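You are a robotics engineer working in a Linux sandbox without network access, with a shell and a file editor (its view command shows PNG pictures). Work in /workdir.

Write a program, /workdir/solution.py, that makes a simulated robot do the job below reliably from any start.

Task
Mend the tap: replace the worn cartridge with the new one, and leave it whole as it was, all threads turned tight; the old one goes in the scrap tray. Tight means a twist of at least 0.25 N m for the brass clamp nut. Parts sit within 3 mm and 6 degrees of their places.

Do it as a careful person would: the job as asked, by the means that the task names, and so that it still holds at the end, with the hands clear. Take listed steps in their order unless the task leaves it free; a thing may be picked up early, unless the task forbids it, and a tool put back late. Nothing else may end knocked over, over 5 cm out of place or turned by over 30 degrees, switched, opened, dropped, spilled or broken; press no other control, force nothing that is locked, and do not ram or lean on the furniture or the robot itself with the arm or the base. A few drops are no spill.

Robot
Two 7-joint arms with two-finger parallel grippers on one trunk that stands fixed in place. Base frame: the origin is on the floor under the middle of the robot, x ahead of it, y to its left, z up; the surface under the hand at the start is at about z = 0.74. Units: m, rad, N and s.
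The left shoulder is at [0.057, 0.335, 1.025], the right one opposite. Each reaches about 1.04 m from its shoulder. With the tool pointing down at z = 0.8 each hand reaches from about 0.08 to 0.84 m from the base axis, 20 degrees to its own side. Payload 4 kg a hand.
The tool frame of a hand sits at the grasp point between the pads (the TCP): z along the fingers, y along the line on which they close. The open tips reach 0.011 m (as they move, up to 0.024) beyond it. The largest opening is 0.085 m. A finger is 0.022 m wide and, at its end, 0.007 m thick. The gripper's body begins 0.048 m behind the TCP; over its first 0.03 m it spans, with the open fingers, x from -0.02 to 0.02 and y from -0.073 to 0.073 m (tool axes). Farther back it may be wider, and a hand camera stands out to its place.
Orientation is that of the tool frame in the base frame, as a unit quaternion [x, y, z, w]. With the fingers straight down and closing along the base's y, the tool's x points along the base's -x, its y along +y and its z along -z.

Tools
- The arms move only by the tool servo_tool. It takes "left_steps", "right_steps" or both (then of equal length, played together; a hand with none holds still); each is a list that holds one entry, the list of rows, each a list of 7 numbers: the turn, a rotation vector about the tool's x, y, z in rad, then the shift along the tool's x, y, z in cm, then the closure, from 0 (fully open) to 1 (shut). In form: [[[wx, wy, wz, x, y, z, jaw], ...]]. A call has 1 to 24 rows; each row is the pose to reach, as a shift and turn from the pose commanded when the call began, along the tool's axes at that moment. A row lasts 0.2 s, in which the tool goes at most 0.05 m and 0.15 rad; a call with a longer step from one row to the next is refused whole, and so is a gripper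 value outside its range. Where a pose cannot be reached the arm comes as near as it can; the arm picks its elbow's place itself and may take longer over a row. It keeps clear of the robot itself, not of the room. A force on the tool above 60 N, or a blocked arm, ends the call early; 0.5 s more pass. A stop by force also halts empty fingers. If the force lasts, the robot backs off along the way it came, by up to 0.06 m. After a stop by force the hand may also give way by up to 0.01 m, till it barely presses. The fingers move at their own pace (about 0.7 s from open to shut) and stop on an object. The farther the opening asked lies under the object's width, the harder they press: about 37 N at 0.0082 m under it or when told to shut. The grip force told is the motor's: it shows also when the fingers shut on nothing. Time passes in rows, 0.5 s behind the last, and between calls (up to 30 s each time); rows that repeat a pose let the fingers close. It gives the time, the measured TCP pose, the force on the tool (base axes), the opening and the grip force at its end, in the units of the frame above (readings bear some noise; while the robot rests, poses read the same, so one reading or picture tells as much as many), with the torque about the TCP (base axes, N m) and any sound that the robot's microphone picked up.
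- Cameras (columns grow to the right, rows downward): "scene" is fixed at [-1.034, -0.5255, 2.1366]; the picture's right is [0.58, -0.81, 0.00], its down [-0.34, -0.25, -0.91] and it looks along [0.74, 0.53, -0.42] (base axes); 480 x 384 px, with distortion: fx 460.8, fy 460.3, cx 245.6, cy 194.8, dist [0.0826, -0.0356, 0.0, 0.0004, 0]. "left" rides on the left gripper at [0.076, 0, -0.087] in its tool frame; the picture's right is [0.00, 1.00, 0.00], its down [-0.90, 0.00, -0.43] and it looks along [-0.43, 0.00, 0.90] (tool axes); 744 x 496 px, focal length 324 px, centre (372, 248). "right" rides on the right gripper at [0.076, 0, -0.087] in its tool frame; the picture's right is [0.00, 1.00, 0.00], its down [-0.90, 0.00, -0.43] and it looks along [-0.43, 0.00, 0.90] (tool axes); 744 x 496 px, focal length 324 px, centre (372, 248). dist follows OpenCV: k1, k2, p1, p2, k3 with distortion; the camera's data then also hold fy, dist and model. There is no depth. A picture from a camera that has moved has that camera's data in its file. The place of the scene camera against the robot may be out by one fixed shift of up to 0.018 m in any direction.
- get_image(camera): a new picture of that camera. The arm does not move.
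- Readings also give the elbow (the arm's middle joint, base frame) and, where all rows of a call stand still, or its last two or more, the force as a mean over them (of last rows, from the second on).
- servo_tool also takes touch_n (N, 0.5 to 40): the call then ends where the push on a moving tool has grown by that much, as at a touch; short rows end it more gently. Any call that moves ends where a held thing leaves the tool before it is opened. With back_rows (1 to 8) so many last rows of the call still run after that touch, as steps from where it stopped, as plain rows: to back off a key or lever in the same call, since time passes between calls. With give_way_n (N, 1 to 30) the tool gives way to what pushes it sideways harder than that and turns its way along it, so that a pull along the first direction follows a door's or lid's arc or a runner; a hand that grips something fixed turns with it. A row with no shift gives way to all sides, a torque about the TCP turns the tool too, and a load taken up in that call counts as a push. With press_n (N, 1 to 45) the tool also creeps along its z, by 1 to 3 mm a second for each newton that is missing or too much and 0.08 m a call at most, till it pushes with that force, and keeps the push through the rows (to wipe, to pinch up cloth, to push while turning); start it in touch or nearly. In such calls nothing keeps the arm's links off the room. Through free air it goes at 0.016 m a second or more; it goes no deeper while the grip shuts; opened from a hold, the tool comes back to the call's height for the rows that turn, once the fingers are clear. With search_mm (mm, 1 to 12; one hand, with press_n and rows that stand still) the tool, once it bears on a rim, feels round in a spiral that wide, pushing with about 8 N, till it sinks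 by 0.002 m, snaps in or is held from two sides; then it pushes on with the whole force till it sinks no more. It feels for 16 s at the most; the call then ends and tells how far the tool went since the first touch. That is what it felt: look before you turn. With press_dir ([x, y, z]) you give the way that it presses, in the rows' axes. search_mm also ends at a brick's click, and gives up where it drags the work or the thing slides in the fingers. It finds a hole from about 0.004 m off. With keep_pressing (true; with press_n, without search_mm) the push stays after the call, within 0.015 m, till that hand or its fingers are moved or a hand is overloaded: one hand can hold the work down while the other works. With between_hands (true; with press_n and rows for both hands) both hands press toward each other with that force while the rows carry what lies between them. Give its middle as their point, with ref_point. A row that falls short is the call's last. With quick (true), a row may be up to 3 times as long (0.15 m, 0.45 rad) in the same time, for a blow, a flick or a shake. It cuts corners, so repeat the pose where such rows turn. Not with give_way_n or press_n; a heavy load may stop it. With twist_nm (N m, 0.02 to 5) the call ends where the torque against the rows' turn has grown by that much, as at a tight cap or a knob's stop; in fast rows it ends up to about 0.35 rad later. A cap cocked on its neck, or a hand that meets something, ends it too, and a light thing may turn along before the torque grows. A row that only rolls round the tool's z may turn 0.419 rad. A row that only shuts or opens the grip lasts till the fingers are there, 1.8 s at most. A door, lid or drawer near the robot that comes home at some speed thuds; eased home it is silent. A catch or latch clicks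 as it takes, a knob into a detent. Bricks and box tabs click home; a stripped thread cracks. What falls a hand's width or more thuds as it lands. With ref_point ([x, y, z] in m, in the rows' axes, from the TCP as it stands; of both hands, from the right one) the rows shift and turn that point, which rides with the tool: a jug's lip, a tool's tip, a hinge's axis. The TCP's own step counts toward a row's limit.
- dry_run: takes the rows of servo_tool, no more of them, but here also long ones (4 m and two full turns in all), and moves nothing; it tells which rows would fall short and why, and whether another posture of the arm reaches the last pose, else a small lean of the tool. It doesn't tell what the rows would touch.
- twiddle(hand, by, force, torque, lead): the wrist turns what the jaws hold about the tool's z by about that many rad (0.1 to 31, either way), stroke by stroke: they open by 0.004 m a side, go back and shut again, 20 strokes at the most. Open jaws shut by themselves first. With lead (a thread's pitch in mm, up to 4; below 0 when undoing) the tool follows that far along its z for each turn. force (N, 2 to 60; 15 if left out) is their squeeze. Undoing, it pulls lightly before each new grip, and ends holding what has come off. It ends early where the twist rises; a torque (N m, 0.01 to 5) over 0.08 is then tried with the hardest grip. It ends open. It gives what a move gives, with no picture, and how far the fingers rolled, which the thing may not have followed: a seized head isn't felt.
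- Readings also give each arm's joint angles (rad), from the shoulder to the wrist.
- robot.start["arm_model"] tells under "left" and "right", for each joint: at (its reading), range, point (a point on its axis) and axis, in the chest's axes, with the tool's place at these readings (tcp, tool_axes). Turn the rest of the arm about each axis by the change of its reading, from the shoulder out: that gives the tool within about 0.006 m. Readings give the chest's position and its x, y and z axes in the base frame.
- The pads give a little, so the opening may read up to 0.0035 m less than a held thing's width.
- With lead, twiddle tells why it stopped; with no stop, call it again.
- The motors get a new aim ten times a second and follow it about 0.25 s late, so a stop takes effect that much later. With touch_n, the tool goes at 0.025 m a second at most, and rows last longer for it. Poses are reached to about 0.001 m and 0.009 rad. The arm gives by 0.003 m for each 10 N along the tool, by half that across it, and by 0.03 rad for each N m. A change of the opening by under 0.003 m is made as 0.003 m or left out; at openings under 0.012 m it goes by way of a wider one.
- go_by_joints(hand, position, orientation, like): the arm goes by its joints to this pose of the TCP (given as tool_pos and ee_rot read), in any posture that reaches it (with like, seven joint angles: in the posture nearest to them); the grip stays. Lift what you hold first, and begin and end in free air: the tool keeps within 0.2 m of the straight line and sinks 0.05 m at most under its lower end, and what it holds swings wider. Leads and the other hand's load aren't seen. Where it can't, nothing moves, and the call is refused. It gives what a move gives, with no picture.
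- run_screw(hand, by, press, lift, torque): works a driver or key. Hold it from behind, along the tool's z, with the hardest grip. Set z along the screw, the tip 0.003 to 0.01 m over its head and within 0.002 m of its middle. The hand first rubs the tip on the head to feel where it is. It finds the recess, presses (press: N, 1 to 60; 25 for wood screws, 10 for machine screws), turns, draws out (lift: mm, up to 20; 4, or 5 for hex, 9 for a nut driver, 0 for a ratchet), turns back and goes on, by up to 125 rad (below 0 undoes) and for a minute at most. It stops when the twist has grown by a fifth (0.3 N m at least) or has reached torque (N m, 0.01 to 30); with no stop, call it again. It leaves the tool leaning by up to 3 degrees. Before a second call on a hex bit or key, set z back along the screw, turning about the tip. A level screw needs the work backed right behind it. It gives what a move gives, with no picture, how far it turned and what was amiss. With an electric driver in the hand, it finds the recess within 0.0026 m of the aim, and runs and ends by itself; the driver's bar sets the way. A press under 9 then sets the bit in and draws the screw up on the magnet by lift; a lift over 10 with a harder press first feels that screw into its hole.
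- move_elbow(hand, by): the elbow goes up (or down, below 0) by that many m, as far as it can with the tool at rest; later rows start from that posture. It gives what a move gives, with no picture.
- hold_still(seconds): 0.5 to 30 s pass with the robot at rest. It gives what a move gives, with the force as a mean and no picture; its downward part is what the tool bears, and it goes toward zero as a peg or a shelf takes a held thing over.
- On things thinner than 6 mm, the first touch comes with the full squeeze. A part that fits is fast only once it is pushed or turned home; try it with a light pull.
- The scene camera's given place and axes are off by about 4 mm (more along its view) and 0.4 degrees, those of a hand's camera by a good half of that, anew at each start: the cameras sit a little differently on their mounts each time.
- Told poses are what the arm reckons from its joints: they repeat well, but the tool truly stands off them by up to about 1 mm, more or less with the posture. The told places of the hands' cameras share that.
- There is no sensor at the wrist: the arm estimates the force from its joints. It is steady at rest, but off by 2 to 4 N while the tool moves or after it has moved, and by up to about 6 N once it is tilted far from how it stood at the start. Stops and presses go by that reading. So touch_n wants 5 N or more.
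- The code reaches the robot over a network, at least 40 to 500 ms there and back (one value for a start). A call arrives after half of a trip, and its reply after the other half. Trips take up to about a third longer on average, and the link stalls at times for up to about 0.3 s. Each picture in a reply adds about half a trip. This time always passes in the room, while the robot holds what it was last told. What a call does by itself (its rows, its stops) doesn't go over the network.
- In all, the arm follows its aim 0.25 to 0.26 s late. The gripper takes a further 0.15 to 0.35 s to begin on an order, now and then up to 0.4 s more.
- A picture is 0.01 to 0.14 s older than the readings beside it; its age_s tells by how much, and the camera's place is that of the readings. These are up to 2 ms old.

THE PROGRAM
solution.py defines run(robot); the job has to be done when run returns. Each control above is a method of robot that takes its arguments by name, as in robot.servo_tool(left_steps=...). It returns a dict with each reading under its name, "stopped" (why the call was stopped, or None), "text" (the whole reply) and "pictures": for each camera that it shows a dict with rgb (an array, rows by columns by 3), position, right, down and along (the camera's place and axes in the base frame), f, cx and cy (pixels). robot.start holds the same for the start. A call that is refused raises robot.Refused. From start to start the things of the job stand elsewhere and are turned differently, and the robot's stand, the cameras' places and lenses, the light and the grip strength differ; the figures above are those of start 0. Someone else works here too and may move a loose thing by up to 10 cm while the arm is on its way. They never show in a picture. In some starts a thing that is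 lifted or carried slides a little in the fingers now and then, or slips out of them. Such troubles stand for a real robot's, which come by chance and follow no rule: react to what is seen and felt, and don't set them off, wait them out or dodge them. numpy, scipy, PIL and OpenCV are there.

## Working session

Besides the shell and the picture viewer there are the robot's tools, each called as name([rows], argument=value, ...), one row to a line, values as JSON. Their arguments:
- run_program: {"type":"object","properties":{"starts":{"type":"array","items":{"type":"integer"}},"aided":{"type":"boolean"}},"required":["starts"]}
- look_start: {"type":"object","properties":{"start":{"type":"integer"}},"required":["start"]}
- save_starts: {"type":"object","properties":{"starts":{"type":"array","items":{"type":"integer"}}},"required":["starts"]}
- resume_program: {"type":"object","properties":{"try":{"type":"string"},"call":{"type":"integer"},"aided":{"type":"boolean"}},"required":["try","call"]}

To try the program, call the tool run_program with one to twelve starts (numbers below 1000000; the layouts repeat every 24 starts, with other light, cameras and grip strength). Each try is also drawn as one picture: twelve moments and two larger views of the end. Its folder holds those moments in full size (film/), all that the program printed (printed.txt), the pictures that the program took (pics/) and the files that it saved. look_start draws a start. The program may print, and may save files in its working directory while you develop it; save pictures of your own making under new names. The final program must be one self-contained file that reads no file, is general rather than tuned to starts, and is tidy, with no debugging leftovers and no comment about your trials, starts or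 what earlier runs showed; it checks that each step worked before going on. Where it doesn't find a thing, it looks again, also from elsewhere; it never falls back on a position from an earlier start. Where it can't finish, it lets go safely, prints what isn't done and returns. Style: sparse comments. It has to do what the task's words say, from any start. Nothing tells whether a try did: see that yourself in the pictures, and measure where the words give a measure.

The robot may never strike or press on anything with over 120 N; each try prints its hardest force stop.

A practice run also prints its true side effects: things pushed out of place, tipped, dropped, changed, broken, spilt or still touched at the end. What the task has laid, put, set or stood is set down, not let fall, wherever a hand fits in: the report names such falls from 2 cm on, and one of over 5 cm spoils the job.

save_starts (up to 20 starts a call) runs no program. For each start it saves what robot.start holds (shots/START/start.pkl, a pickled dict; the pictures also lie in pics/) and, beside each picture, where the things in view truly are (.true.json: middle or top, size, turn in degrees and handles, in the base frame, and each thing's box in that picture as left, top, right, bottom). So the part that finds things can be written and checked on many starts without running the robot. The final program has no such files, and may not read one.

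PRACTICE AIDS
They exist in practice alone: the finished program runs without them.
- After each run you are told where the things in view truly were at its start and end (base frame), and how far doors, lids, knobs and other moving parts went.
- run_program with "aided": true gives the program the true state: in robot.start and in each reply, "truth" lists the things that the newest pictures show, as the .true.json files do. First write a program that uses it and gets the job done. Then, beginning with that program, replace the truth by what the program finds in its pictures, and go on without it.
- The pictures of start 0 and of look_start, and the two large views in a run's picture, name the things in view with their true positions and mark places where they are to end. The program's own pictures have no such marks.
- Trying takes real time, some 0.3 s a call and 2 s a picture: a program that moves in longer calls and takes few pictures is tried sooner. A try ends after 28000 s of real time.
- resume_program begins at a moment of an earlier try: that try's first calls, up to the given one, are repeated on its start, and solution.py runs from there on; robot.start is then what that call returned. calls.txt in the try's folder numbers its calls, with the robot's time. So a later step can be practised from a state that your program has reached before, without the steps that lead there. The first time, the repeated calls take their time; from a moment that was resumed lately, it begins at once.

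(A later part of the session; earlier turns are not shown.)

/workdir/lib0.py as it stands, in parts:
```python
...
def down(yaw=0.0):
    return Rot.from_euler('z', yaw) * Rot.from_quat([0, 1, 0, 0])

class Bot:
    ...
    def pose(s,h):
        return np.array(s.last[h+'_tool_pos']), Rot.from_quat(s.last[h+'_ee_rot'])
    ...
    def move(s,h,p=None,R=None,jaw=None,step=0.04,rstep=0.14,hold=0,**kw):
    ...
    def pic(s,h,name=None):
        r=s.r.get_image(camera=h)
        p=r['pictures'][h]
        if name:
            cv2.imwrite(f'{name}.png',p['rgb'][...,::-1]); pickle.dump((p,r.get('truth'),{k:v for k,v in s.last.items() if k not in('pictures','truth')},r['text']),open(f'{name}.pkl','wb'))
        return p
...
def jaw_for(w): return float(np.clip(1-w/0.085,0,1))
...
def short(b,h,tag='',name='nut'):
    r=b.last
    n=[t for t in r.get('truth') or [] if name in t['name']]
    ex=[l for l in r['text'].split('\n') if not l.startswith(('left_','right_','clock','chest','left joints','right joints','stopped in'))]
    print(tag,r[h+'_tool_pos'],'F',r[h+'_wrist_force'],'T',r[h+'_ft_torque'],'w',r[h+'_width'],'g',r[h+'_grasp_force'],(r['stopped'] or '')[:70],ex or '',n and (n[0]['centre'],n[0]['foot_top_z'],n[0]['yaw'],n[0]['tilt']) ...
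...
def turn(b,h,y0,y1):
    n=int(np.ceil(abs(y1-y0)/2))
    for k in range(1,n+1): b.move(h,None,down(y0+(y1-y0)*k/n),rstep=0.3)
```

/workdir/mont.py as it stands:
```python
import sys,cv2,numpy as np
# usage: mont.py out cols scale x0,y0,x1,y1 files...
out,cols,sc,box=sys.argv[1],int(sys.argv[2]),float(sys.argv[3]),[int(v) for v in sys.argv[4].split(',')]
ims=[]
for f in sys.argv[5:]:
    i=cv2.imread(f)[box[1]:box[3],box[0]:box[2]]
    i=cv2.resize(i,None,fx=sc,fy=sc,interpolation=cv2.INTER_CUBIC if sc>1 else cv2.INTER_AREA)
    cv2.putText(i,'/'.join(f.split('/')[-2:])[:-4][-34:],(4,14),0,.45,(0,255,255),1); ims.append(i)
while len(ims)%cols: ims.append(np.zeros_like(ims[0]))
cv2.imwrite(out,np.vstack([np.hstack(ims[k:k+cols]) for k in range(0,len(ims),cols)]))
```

```bash
cd /workdir; head -32 runs/020_start1/printed.txt | sed 's/T \[[^]]*\]//'; tail -1 runs/020_start1/calls.txt
```

```text
touch [0.3408, 0.3794, 0.7615] F [0.0, -0.1, 1.8]  w 0.044 g 0.1 stopped in row 7 (left hand): the force on the tool changed by as much  ([0.343, 0.381, 0.742], [0.74, 0.745], -90.0, 0)
grip [0.3412, 0.3793, 0.7627] F [-0.7, -0.2, 4.8]  w 0.0352 g 1.9   ([0.343, 0.379, 0.743], [0.74, 0.745], -90.0, 0)
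grip [0.3414, 0.379, 0.7628] F [-1.8, 0.1, 5.1]  w 0.0352 g 38.2   ([0.343, 0.379, 0.743], [0.74, 0.745], -90.0, 0)
up [0.3406, 0.3809, 0.9504] F [-0.4, 0.5, 0.0]  w 0.0352 g 38.2   ([0.341, 0.381, 0.93], [0.928, 0.933], -90.0, 0)
over [0.6445, 0.2012, 0.9512] F [0.5, -0.6, 0.5]  w 0.0352 g 38.5   ([0.644, 0.2, 0.931], [0.929, 0.934], -90.0, 0)
over (0.0025, 0) [0.6479, 0.1999, 0.9152] F [0.6, 0.5, 2.3]  w 0.0352 g 38.4   ([0.648, 0.199, 0.896], [0.893, 0.898], -90.0, 0)
  1 [0.648, 0.1993, 0.9111] F [-0.3, 0.0, 2.0]  w 0.0352 g 38.3   ([0.648, 0.198, 0.892], [0.889, 0.894], -90.0, 0)
  2 [0.648, 0.1993, 0.9111] F [-1.4, -0.1, 7.8]  w 0.0352 g 38.7   ([0.648, 0.198, 0.891], [0.889, 0.894], -90.0, 0)
  3 [0.6479, 0.2005, 0.908] F [-1.1, 0.5, 9.0]  w 0.0352 g 38.1   ([0.648, 0.199, 0.888], [0.882, 0.895], -90.0, 14)
over (0, 0.0025) [0.6448, 0.2009, 0.9151] F [0.0, -0.8, 0.1]  w 0.0352 g 38.7   ([0.645, 0.2, 0.896], [0.889, 0.902], -90.0, 14)
  1 [0.6455, 0.2017, 0.9114] F [1.9, -1.5, 2.1]  w 0.0352 g 38.1   ([0.646, 0.201, 0.892], [0.885, 0.899], -90.0, 14)
  2 [0.6455, 0.2013, 0.9075] F [2.5, -0.7, 1.5]  w 0.0352 g 38.7   ([0.646, 0.2, 0.888], [0.881, 0.895], -90.0, 14)
  3 [0.6452, 0.2009, 0.9039] F [2.0, -2.0, 3.3]  w 0.0352 g 38.5   ([0.646, 0.2, 0.884], [0.878, 0.891], -90.0, 14)
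over (-0.0015, 0) [0.6434, 0.2007, 0.9146] F [-0.5, -1.4, 0.6]  w 0.0352 g 38.2   ([0.644, 0.2, 0.895], [0.888, 0.902], -90.0, 14)
  1 [0.644, 0.1998, 0.9128] F [0.2, -0.6, 4.9]  w 0.0352 g 38.2   ([0.644, 0.199, 0.893], [0.887, 0.9], -90.0, 13)
  2 [0.6446, 0.2006, 0.9071] F [1.4, 1.6, 2.1]  w 0.0352 g 38.7   ([0.645, 0.2, 0.888], [0.882, 0.893], -90.0, 10)
  3 [0.6445, 0.2005, 0.9027] F [3.4, 1.8, 3.8]  w 0.0352 g 38.1   ([0.645, 0.2, 0.883], [0.878, 0.889], -90.0, 10)
over (0, 0) [0.6452, 0.1999, 0.9148] F [-0.3, 1.0, 0.0]  w 0.0352 g 38.9   ([0.646, 0.199, 0.895], [0.89, 0.901], -90.0, 10)
  1 [0.6452, 0.2, 0.9098] F [1.1, 0.0, 2.0]  w 0.0352 g 38.6   ([0.646, 0.199, 0.89], [0.885, 0.896], -90.0, 10)
  2 [0.6451, 0.2005, 0.9076] F [0.9, 0.7, 4.0]  w 0.0352 g 38.3   ([0.646, 0.2, 0.888], [0.883, 0.894], -90.0, 10)
  3 [0.6444, 0.2002, 0.9021] F [-3.0, 1.2, 1.5]  w 0.0352 g 38.2   ([0.645, 0.199, 0.883], [0.877, 0.888], -90.0, 10)
  4 [0.6441, 0.2004, 0.8981] F [-1.2, 0.9, 2.4]  w 0.0352 g 38.7   ([0.645, 0.199, 0.878], [0.873, 0.884], -90.0, 10)
  5 [0.6442, 0.2005, 0.8958] F [-1.3, 0.6, 5.7]  w 0.0352 g 38.4   ([0.645, 0.199, 0.876], [0.871, 0.882], -90.0, 10)
  6 [0.6446, 0.2, 0.8933] F [-1.1, -0.5, 8.2]  w 0.0352 g 38.0   ([0.645, 0.199, 0.874], [0.87, 0.877], -90.0, 3)
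  7 [0.6449, 0.1999, 0.8922] F [-2.6, -0.3, 11.8]  w 0.0352 g 38.7   ([0.645, 0.199, 0.873], [0.87, 0.876], -90.0, 1)
open [0.6448, 0.1997, 0.8921] F [-0.1, -1.2, 1.6]  w 0.0448 g 0.0   ([0.645, 0.199, 0.873], [0.87, 0.876], -90.0, 1)
up [0.6447, 0.2005, 0.9613] F [-1.1, 0.4, 0.2]  w 0.0448 g 0.1   ([0.645, 0.199, 0.873], [0.87, 0.876], -90.0, 1)
grip [0.5003, 0.301, 0.7663] F [-0.3, -0.6, 2.4]  w 0.0477 g 38.8   ([0.501, 0.3, 0.755], [0.74, 0.769], 122.0, 0)
over [0.6442, 0.2017, 0.9499] F [-0.7, 0.0, -0.7]  w 0.0477 g 39.0   ([0.644, 0.201, 0.939], [0.924, 0.953], 122.0, 0)
over (0.002, 0) [0.6465, 0.1992, 0.9203] F [0.2, -0.4, -0.8]  w 0.0477 g 38.4   ([0.646, 0.198, 0.909], [0.894, 0.923], 122.0, 0)
  1 [0.6472, 0.1998, 0.9133] F [-0.1, -1.1, 1.0]  w 0.0477 g 39.0   ([0.646, 0.199, 0.902], [0.887, 0.916], 122.0, 0)
  2 [0.6472, 0.2, 0.9073] F [0.0, -2.0, 0.6]  w 0.0477 g 38.7   ([0.647, 0.199, 0.896], [0.881, 0.91], 122.0, 0)
309 441.8 s get_image
```

```bash
cd /workdir; echo ------; cat lib0.py; echo ------; diff lib0.py solution.py; ls runs
```

```text
------
import numpy as np, cv2, pickle
from scipy.spatial.transform import Rotation as Rot, Slerp

def down(yaw=0.0):
    return Rot.from_euler('z', yaw) * Rot.from_quat([0, 1, 0, 0])

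class Bot:
    def __init__(s, robot):
        s.r = robot
        s.last = robot.start
        s.cmd = {h: (np.array(s.last[h+'_tool_pos']), Rot.from_quat(s.last[h+'_ee_rot'])) for h in ('left','right')}
        s.jaw = {h: 0.0 if s.last[h+'_width']>0.08 else 1.0 for h in ('left','right')}
        s.n = 0
    def pose(s,h):
        return np.array(s.last[h+'_tool_pos']), Rot.from_quat(s.last[h+'_ee_rot'])
    def sync(s,h): s.cmd[h]=s.pose(h)
    def move(s,h,p=None,R=None,jaw=None,step=0.04,rstep=0.14,hold=0,**kw):
        p0,R0=s.cmd[h]
        p=p0 if p is None else np.array(p,float); R=R0 if R is None else R
        if jaw is not None: s.jaw[h]=jaw
        rv=(R0.inv()*R).as_rotvec()
        n=max(1,int(np.ceil(max(np.linalg.norm(p-p0)/step,np.linalg.norm(rv)/rstep))))
        poses=[(p0+(p-p0)*k/n,R0*Rot.from_rotvec(rv*k/n)) for k in range(1,n+1)]+[(p,R)]*hold
        for i in range(0,len(poses),24):
            pa,Ra=s.cmd[h]
            rows=[[*map(float,(Ra.inv()*Rk).as_rotvec()),*map(float,Ra.inv().apply(pk-pa)*100),float(s.jaw[h])] for pk,Rk in poses[i:i+24]]
            s.last=s.r.servo_tool(**{h+'_steps':[rows]},**kw)
            s.cmd[h]=poses[i:i+24][-1]
            if s.last['stopped'] or 'out of reach' in s.last['text']:
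                s.sync(h); break
        return s.last
    def pic(s,h,name=None):
        r=s.r.get_image(camera=h)
        p=r['pictures'][h]
        if name:
            cv2.imwrite(f'{name}.png',p['rgb'][...,::-1]); pickle.dump((p,r.get('truth'),{k:v for k,v in s.last.items() if k not in('pictures','truth')},r['text']),open(f'{name}.pkl','wb'))
        return p
def cam_pose(eye,target,up=(0,0,1),flip=False):
    eye=np.array(eye,float); a=np.array(target,float)-eye; a/=np.linalg.norm(a)
    r=np.cross(a,up); r/=np.linalg.norm(r)
    if flip: r=-r
    d=np.cross(a,r)
    Ct=np.array([[0,1,0],[-0.9026,0,-0.4305],[-0.4305,0,0.9026]]).T
    R=Rot.from_matrix(np.array([r,d,a]).T@Ct.T)
    return eye-R.apply([0.076,0,-0.087]),R
def rep(b,h,tag=''):
    r=b.last
    print(tag,'t',r['clock'],'p',r[h+'_tool_pos'],'q',r[h+'_ee_rot'],'F',r[h+'_wrist_force'],'T',r[h+'_ft_torque'],'w',r[h+'_width'],'g',r[h+'_grasp_force'],'stop',r['stopped'])
    ex=[l for l in r['text'].split('\n') if not l.startswith(('left_','right_','clock','chest','left joints','right joints'))]
    if ex: print('     ',ex)
def tr(b):
    for t in b.last.get('truth') or []:
        print('    ',t)
def jaw_for(w): return float(np.clip(1-w/0.085,0,1))
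def ext(w): return 0.011+np.sqrt(0.0569**2-(w/2-0.0064)**2)-0.044
def trn(b,*names):
    for t in b.last.get('truth') or []:
        if any(n in t['name'] for n in names): print('    ',*[v for k,v in t.items()])
def short(b,h,tag='',name='nut'):
    r=b.last
    n=[t for t in r.get('truth') or [] if name in t['name']]
    ex=[l for l in r['text'].split('\n') if not l.startswith(('left_','right_','clock','chest','left joints','right joints','stopped in'))]
    print(tag,r[h+'_tool_pos'],'F',r[h+'_wrist_force'],'T',r[h+'_ft_torque'],'w',r[h+'_width'],'g',r[h+'_grasp_force'],(r['stopped'] or '')[:70],ex or '',n and (n[0]['centre'],n[0]['foot_top_z'],n[0]['yaw'],n[0]['tilt']))
def get(b,name):
    return [t for t in b.last['truth'] if name in t['name'] and 'centre' in t][0]
def settle(b,h,p,n=2):
    for i in range(n):
        e=np.array(p)-b.pose(h)[0]
        if np.abs(e).max()<0.0003: break
        b.move(h,b.cmd[h][0]+e)
def turn(b,h,y0,y1):
    n=int(np.ceil(abs(y1-y0)/2))
    for k in range(1,n+1): b.move(h,None,down(y0+(y1-y0)*k/n),rstep=0.3)
------
73a74,104
> def run(robot):
>     b=Bot(robot); h='left'; b.jaw[h]=jaw_for(0.03)
>     T=np.array([0.645,0.2,0]); R=down(0)
>     b.cmd[h]=(T+[0,0,0.96],R)
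>     P=np.array([0.3415,0.381,0])
>     b.move(h,P+[0,0,0.96],R,jaw=jaw_for(0.044)); b.move(h,P+[0,0,0.80]); b.pic(h,'a0')
>     b.move(h,P+[0,0,0.77]); b.move(h,P+[0,0,0.757],R,step=0.002,touch_n=5); short(b,h,'touch','ring')
>     b.move(h,jaw=jaw_for(0.037)); short(b,h,'grip','ring');b.move(h,jaw=jaw_for(0.026)); short(b,h,'grip','ring')
>     b.move(h,P+[0,0,0.95],step=0.02); short(b,h,'up','ring'); b.pic(h,'a1')
>     b.move(h,T+[0,0,0.95]); b.pic(h,'a2'); short(b,h,'over','ring')
>     for off in [(0.0025,0),(0,0.0025),(-0.0015,0),(0,0)]:
>         P=T+[*off,0]
>         b.move(h,P+[0,0,0.915],R,step=0.01); settle(b,h,P+[0,0,0.915]); short(b,h,f'over {off}','ring')
>         p=b.cmd[h][0].copy()
>         for k in range(1,4 if off!=(0,0) else 8):
>             b.move(h,p-[0,0,0.004*k],step=0.002); short(b,h,f'  {k}','ring')
>         if off!=(0,0): b.move(h,p,step=0.004)
>     b.move(h,jaw=jaw_for(0.045)); short(b,h,'open','ring')
>     b.move(h,T+[0,0,0.96],step=0.01); short(b,h,'up','ring'); b.pic(h,'a3')
>     P=np.array([0.500,0.3005,0])
>     b.move(h,P+[0,0,0.96],R,jaw=jaw_for(0.065)); b.move(h,P+[0,0,0.80]); b.pic(h,'a4')
>     b.move(h,P+[0,0,0.7655],step=0.01); b.move(h,jaw=jaw_for(0.03)); short(b,h,'grip','nut')
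>     b.move(h,P+[0,0,0.95],step=0.02); b.move(h,T+[0,0,0.95]);b.pic(h,'a5'); short(b,h,'over','nut')
>     for off in [(0.002,0),(0,0.002),(0,0)]:
>         P=T+[*off,0]
>         b.move(h,P+[0,0,0.92],R,step=0.01); settle(b,h,P+[0,0,0.92]); short(b,h,f'over {off}','nut')
>         p=b.cmd[h][0].copy()
>         for k in range(1,6 if off!=(0,0) else 7):
>             b.move(h,p-[0,0,0.006*k],step=0.002); short(b,h,f'  {k}','nut')
>         if off!=(0,0): b.move(h,p,step=0.004)
>     b.pic(h,'a6')
003_start2
004_start1
005_start1
006_start1
007_start1
008_start1
009_start1
010_start1
011_start1
012_start1
013_start1
014_start1
015_start1
016_start1
017_start1
018_start1
019_start1
020_start1
```

View /workdir/start0/pics/000_left.png

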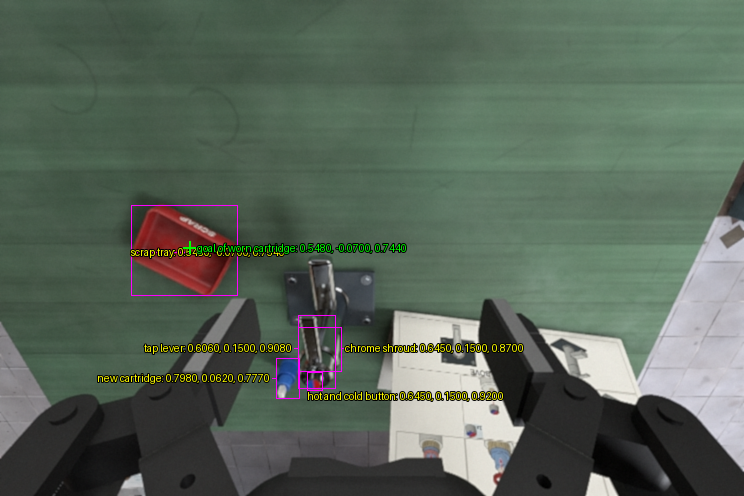

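View /workdir/start0/pics/000_scene.png

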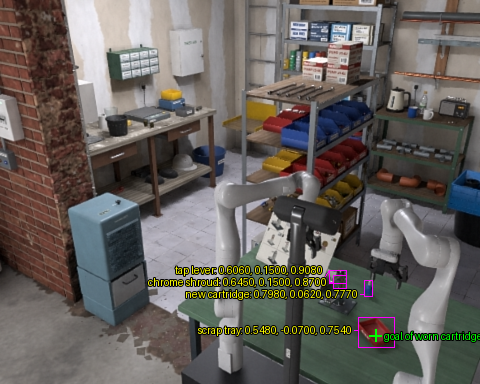

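```bash
cd /workdir; ls runs/003_start2 runs/004_start1 runs/005_start1 | head -80; ls v; cat shots/1/pics/*left*.true.json | head -60
```

```text
runs/003_start2:
calls.txt
film
film.png
leaf0.pkl
leaf0.png
leaf1.pkl
leaf1.png
leaf2.pkl
leaf2.png
leaf3.pkl
leaf3.png
leaf4.pkl
leaf4.png
pics
printed.txt
solution.py

runs/004_start1:
calls.txt
film
film.png
pics
printed.txt
solution.py
v0.pkl
v0.png
v1.pkl
v1.png
v2.pkl
v2.png
v3.pkl
v3.png
v4.pkl
v4.png
v5.pkl
v5.png
v6.pkl
v6.png
v7.pkl
v7.png

runs/005_start1:
a0.pkl
a0.png
a1.pkl
a1.png
a2.pkl
a2.png
a3.pkl
a3.png
a4.pkl
a4.png
calls.txt
film
film.png
pics
printed.txt
solution.py
a.png
scene.png
sheet0.png
sheet1.png
sheet2.png
{"time_s": 0.0, "things": [{"name": "new cartridge", "centre": [0.434, 0.189, 0.777], "size": [0.035, 0.035, 0.073], "yaw": 77.0, "tilt": 0, "foot_top_z": [0.74, 0.813], "box": [254, 135, 288, 166]}, {"name": "chrome shroud", "centre": [0.645, 0.2, 0.87], "size": [0.054, 0.054, 0.04], "yaw": -90.0, "tilt": 0, "foot_top_z": [0.85, 0.89], "box": [267, 307, 302, 355]}, {"name": "tap lever", "centre": [0.606, 0.2, 0.908], "size": [0.044, 0.123, 0.035], "yaw": -90.0, "tilt": 0, "foot_top_z": [0.89, 0.926], "box": [244, 288, 291, 370]}, {"name": "hot and cold button", "centre": [0.645, 0.2, 0.92], "size": [0.018, 0.018, 0.011], "yaw": -90.0, "tilt": 0, "foot_top_z": [0.914, 0.925], "box": [257, 352, 275, 371]}, {"name": "scrap tray", "top": [0.518, -0.04, 0.744], "size": [0.124, 0.094], "yaw": -171.0}, {"name": "scrap tray", "centre": [0.518, -0.04, 0.754], "size": [0.13, 0.1, 0.028], "yaw": -171.0, "tilt": 0, "foot_top_z": [0.74, 0.768], "box": [60, 158, 174, 257]}]}
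```

```bash
cd /workdir; python mont.py v/a.png 2 1 0,0,744,496 runs/003_start2/leaf0.png runs/003_start2/leaf1.png runs/003_start2/leaf2.png runs/003_start2/leaf3.png
```

```text
(no output)
```

View /workdir/v/a.png

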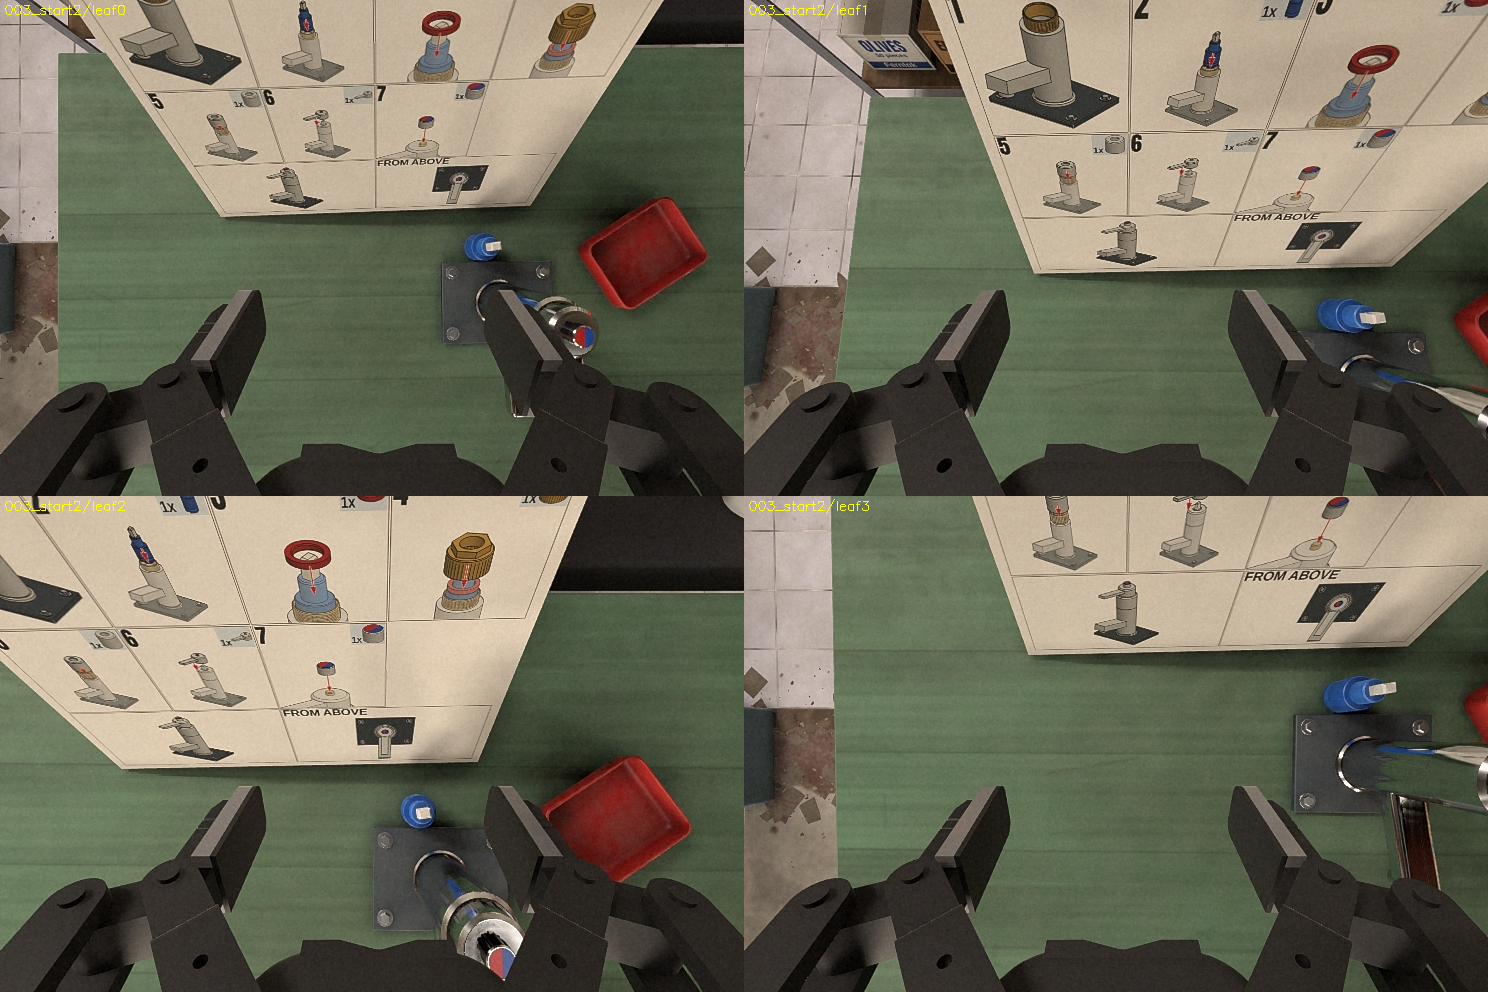

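```bash
cd /workdir; cat lib0.py > solution.py; cat >> solution.py <<'EOF'

def run(robot):
    b=Bot(robot); h='left'; b.jaw[h]=jaw_for(0.03)
    T=np.array([0.645,0.2,0]); R=down(0)
    b.cmd[h]=(T+[0,0,0.884],R)
    def j7(): return b.last[h+'_joint angles'][6]
    print(b.last[h+'_joint angles'])
    # clockwise from above = yaw decreasing; j7 = pi+az-yaw increases
    yaw=0.0; z=0.884
    for k in range(14):
        yaw-=0.4; z-=0.0015*0.4/2/np.pi
        b.move(h,T+[0,0,z],down(yaw),rstep=0.2); short(b,h,f'{yaw:.1f} j7 {j7():.2f}','nut')
        if j7()>2.6: break
    b.pic(h,'a0')
EOF
```

```text
(no output)
```

resume_program(try="020", call=309, aided=true)

```text
refused: try: one of 009_start1, 010_start1, 011_start1, 012_start1, 013_start1, 014_start1, 015_start1, 016_start1, 017_start1, 018_start1, 019_start1, 020_start1
```

resume_program(try="020_start1", call=309, aided=true)

```text
start 1: the program ran to its end; ended at 457 s after 15 calls; force stops 0; side effects: tp nut is still touched; picture: runs/021_start1/film.png
truly, at the start (base frame, m): new cartridge middle [0.434, 0.189, 0.777], turned 77.0 degrees; chrome shroud middle [0.645, 0.2, 0.87], turned -90.0 degrees; tap lever middle [0.606, 0.2, 0.908], turned -90.0 degrees; hot and cold button middle [0.645, 0.2, 0.92], turned -90.0 degrees; scrap tray top [0.518, -0.04, 0.744], turned -171.0 degrees; scrap tray middle [0.518, -0.04, 0.754], turned -171.0 degrees
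truly, at the end (base frame, m): new cartridge middle [0.645, 0.2, 0.871], turned -90.0 degrees; brass clamp nut middle [0.645, 0.2, 0.874], turned 161.0 degrees; chrome shroud middle [0.402, 0.3, 0.76], turned -90.0 degrees; tap lever middle [0.462, 0.4, 0.758], turned -90.0 degrees; hot and cold button middle [0.501, 0.4, 0.77], turned -90.0 degrees; worn cartridge middle [0.517, -0.042, 0.781], turned -89.0 degrees; scrap tray top [0.518, -0.04, 0.744], turned -171.0 degrees; tap leaflet middle [0.834, 0.407, 0.873], turned -78.0 degrees; scrap tray middle [0.518, -0.04, 0.754], turned -171.0 degrees
[0.735, 1.145, 1.412, 1.168, -1.119, 1.593, -2.742]
-0.4 j7 -2.35 [0.6455, 0.2008, 0.8865] F [0.8, 0.2, 5.2] T [0.02, 0.34, 0.09] w 0.0477 g 38.7   ([0.645, 0.2, 0.875], [0.86, 0.889], 99.0, 0)
-0.8 j7 -1.97 [0.6452, 0.2003, 0.8862] F [-0.1, 0.1, 4.8] T [0.16, 0.1, 0.04] w 0.0477 g 38.5   ([0.645, 0.2, 0.875], [0.86, 0.889], 76.0, 0)
-1.2 j7 -1.59 [0.6449, 0.2001, 0.8861] F [-0.7, -0.7, 4.7] T [0.29, 0.04, 0.09] w 0.0477 g 38.3   ([0.645, 0.2, 0.875], [0.86, 0.889], 53.0, 0)
-1.6 j7 -1.21 [0.6446, 0.2, 0.8861] F [-1.7, -0.6, 3.7] T [0.1, 0.35, 0.15] w 0.0477 g 39.2   ([0.645, 0.2, 0.875], [0.86, 0.889], 30.0, 0)
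-2.0 j7 -0.84 [0.6443, 0.2, 0.886] F [-0.1, 0.0, 5.8] T [0.14, 0.58, 0.05] w 0.0477 g 39.1   ([0.645, 0.2, 0.874], [0.86, 0.889], 7.0, 0)
-2.4 j7 -0.47 [0.6437, 0.2001, 0.8856] F [0.6, -0.1, 4.6] T [0.25, 0.67, 0.08] w 0.0477 g 39.0   ([0.645, 0.2, 0.874], [0.86, 0.889], -16.0, 0)
-2.8 j7 -0.09 [0.6435, 0.2004, 0.8855] F [-3.7, 1.1, 5.4] T [0.04, 0.18, 0.1] w 0.0477 g 39.1   ([0.645, 0.2, 0.874], [0.86, 0.889], -38.0, 0)
-3.2 j7 0.27 [0.6439, 0.2006, 0.8857] F [-2.1, 2.0, 5.2] T [0.02, 0.3, 0.08] w 0.0477 g 39.1   ([0.645, 0.2, 0.874], [0.86, 0.889], -62.0, 0)
-3.6 j7 0.64 [0.644, 0.201, 0.8856] F [-4.2, 0.1, 4.7] T [0.17, 0.03, 0.14] w 0.0477 g 38.9   ([0.645, 0.2, 0.874], [0.86, 0.889], -84.0, 0)
-4.0 j7 1.00 [0.6442, 0.2014, 0.8855] F [-1.9, 1.4, 4.7] T [-0.03, 0.33, 0.23] w 0.0477 g 38.8   ([0.645, 0.2, 0.874], [0.859, 0.888], -107.0, 0)
-4.4 j7 1.36 [0.6446, 0.2015, 0.8854] F [0.0, 1.4, 4.2] T [0.19, 0.1, 0.08] w 0.0477 g 38.6   ([0.645, 0.2, 0.874], [0.859, 0.888], -130.0, 0)
-4.8 j7 1.72 [0.6448, 0.2015, 0.8852] F [-0.3, 1.0, 4.7] T [0.07, 0.16, 0.18] w 0.0477 g 38.6   ([0.645, 0.2, 0.874], [0.859, 0.888], -153.0, 0)
-5.2 j7 2.06 [0.6451, 0.2013, 0.8851] F [-0.6, 0.5, 3.8] T [0.42, -0.2, 0.24] w 0.0477 g 39.5   ([0.645, 0.2, 0.874], [0.859, 0.888], -176.0, 0)
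-5.6 j7 2.42 [0.6454, 0.201, 0.8852] F [0.8, 1.1, 3.4] T [0.19, 0.04, 0.15] w 0.0477 g 38.8   ([0.645, 0.2, 0.874], [0.859, 0.888], 161.0, 0)
```

```bash
cd /workdir; cat lib0.py > solution.py; cat >> solution.py <<'EOF'

def run(robot):
    b=Bot(robot); h='left'; b.jaw[h]=jaw_for(0.03)
    T=np.array([0.645,0.2,0])
    z=0.884-0.0015*5.6/2/np.pi
    b.cmd[h]=(T+[0,0,z],down(-5.6))
    def j7(): return b.last[h+'_joint angles'][6]
    yaw=-5.6
    for s in range(4):
        b.move(h,jaw=jaw_for(0.058)); short(b,h,'open','nut')
        turn(b,h,yaw,-1.0); yaw=-1.0; short(b,h,'back','nut')
        b.move(h,jaw=jaw_for(0.03)); short(b,h,'grip','nut')
        for k in range(4):
            yaw-=1.0; z-=0.0015*1.0/2/np.pi
            b.move(h,T+[0,0,z],down(yaw),rstep=0.1,twist_nm=0.3); short(b,h,f'{yaw:.1f} j7 {j7():.2f} {np.round(b.pose(h)[1].as_euler("ZYX"),3)}','nut')
            if b.last['stopped']: break
        if b.last['stopped']: break
    print(b.last['text'])
    b.last=robot.hold_still(seconds=1); short(b,h,'still')
    b.pic(h,'a0')
EOF
```

```text
(no output)
```

resume_program(try="021_start1", call=324, aided=true)

```text
start 1: the program ran to its end; ended at 531 s after 33 calls; force stops 0; side effects: tp nut is still touched; picture: runs/022_start1/film.png
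truly, at the start (base frame, m): new cartridge middle [0.434, 0.189, 0.777], turned 77.0 degrees; chrome shroud middle [0.645, 0.2, 0.87], turned -90.0 degrees; tap lever middle [0.606, 0.2, 0.908], turned -90.0 degrees; hot and cold button middle [0.645, 0.2, 0.92], turned -90.0 degrees; scrap tray top [0.518, -0.04, 0.744], turned -171.0 degrees; scrap tray middle [0.518, -0.04, 0.754], turned -171.0 degrees
truly, at the end (base frame, m): new cartridge middle [0.645, 0.2, 0.87], turned -90.0 degrees; brass clamp nut middle [0.645, 0.2, 0.87], turned 118.0 degrees; chrome shroud middle [0.402, 0.3, 0.76], turned -90.0 degrees; tap lever middle [0.462, 0.4, 0.758], turned -90.0 degrees; worn cartridge middle [0.517, -0.042, 0.781], turned -89.0 degrees; scrap tray top [0.518, -0.04, 0.744], turned -171.0 degrees; tap leaflet middle [0.834, 0.407, 0.873], turned -78.0 degrees; scrap tray middle [0.518, -0.04, 0.754], turned -171.0 degrees
442, 0.2001, 0.8815] F [-2.7, -1.6, 2.3] T [0.01, 0.33, 0.13] w 0.048 g 38.7   ([0.645, 0.2, 0.871], [0.857, 0.886], 5.0, 0)
-3.0 j7 0.22 [ 1.42e-01 -2.00e-03 -3.14e+00] [0.6438, 0.2009, 0.8811] F [-3.4, -1.3, 1.9] T [0.27, 0.19, 0.13] w 0.048 g 38.5   ([0.645, 0.2, 0.871], [0.857, 0.886], -52.0, 0)
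-4.0 j7 1.15 [-8.580e-01 -2.000e-03 -3.141e+00] [0.6441, 0.2012, 0.8808] F [-3.6, 0.0, 2.2] T [0.18, 0.37, -0.04] w 0.048 g 38.8   ([0.645, 0.2, 0.871], [0.856, 0.885], -108.0, 0)
-5.0 j7 2.08 [-1.855  0.004  3.14 ] [0.6445, 0.201, 0.8804] F [-1.5, 0.6, 1.2] T [0.32, 0.59, -0.08] w 0.0477 g 38.7   ([0.645, 0.2, 0.871], [0.856, 0.885], -165.0, 0)
open [0.6453, 0.2002, 0.8805] F [-0.3, -0.3, 0.9] T [0.27, -0.1, 0.06] w 0.0576 g 0.0   ([0.645, 0.2, 0.871], [0.856, 0.885], -165.0, 0)
back [0.6451, 0.1996, 0.8801] F [0.1, 0.4, -0.1] T [-0.08, -0.02, -0.02] w 0.0576 g 0.1   ([0.645, 0.2, 0.871], [0.856, 0.885], -165.0, 0)
grip [0.6452, 0.1998, 0.8806] F [1.1, 0.6, 0.1] T [-0.16, 0.2, -0.06] w 0.048 g 38.7   ([0.645, 0.2, 0.871], [0.856, 0.885], -165.0, 0)
-2.0 j7 -0.72 [ 1.141 -0.004  3.141] [0.644, 0.2, 0.8803] F [-3.5, -0.2, 0.5] T [-0.16, -0.29, 0.07] w 0.048 g 39.0   ([0.645, 0.2, 0.87], [0.856, 0.885], 138.0, 0)
-3.0 j7 -0.29 [ 0.694 -0.005 -3.139] [0.6452, 0.2015, 0.8804] F [-0.7, 1.4, 0.4] T [-0.08, -0.48, -0.43] w 0.0477 g 38.6 stopped in row 6 (left hand): the torque grew by the amount asked; the  ([0.645, 0.2, 0.87], [0.856, 0.885], 117.0, 0)
clock: 529.6
left_tool_pos: [0.6452, 0.2015, 0.8804]
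left_ee_rot: [0.94, 0.34, 0.002, -0.002]
left_wrist_force: [-0.7, 1.4, 0.4]
left_ft_torque: [-0.08, -0.48, -0.43]
left_width: 0.0477
left_grasp_force: 38.6
left_joint angles: [0.735, 1.148, 1.396, 1.171, -1.112, 1.58, -0.293]
left_elbow: [0.3541, 0.079, 1.1911]
right_tool_pos: [0.3502, -0.3498, 1.1203]
right_ee_rot: [0.001, 1.0, 0.001, 0.001]
right_wrist_force: [-0.9, -0.3, 0.4]
right_ft_torque: [-0.15, 0.1, -0.06]
right_width: 0.0851
right_grasp_force: 0.0
right_joint angles: [1.019, -0.147, 0.948, 1.696, 0.117, 1.529, 3.06]
right_elbow: [0.037, -0.382, 1.442]
left joints allow a turn about the tool's z of: [4.363, -2.793]
chest position: [0.0001, -0.0, 1.0248]
chest axes: [[1.0, 0.0, 0.0], [0.0, 1.0, 0.0], [0.0, 0.0, 1.0]]
stopped in row 6 (left hand): the torque grew by the amount asked; the commanded pose is now the measured one
still [0.6452, 0.2015, 0.8803] F [0.1, -2.0, 2.4] T [0.75, 0.29, 0.37] w 0.0477 g 39.3   ([0.645, 0.2, 0.87], [0.856, 0.885], 118.0, 0)
```

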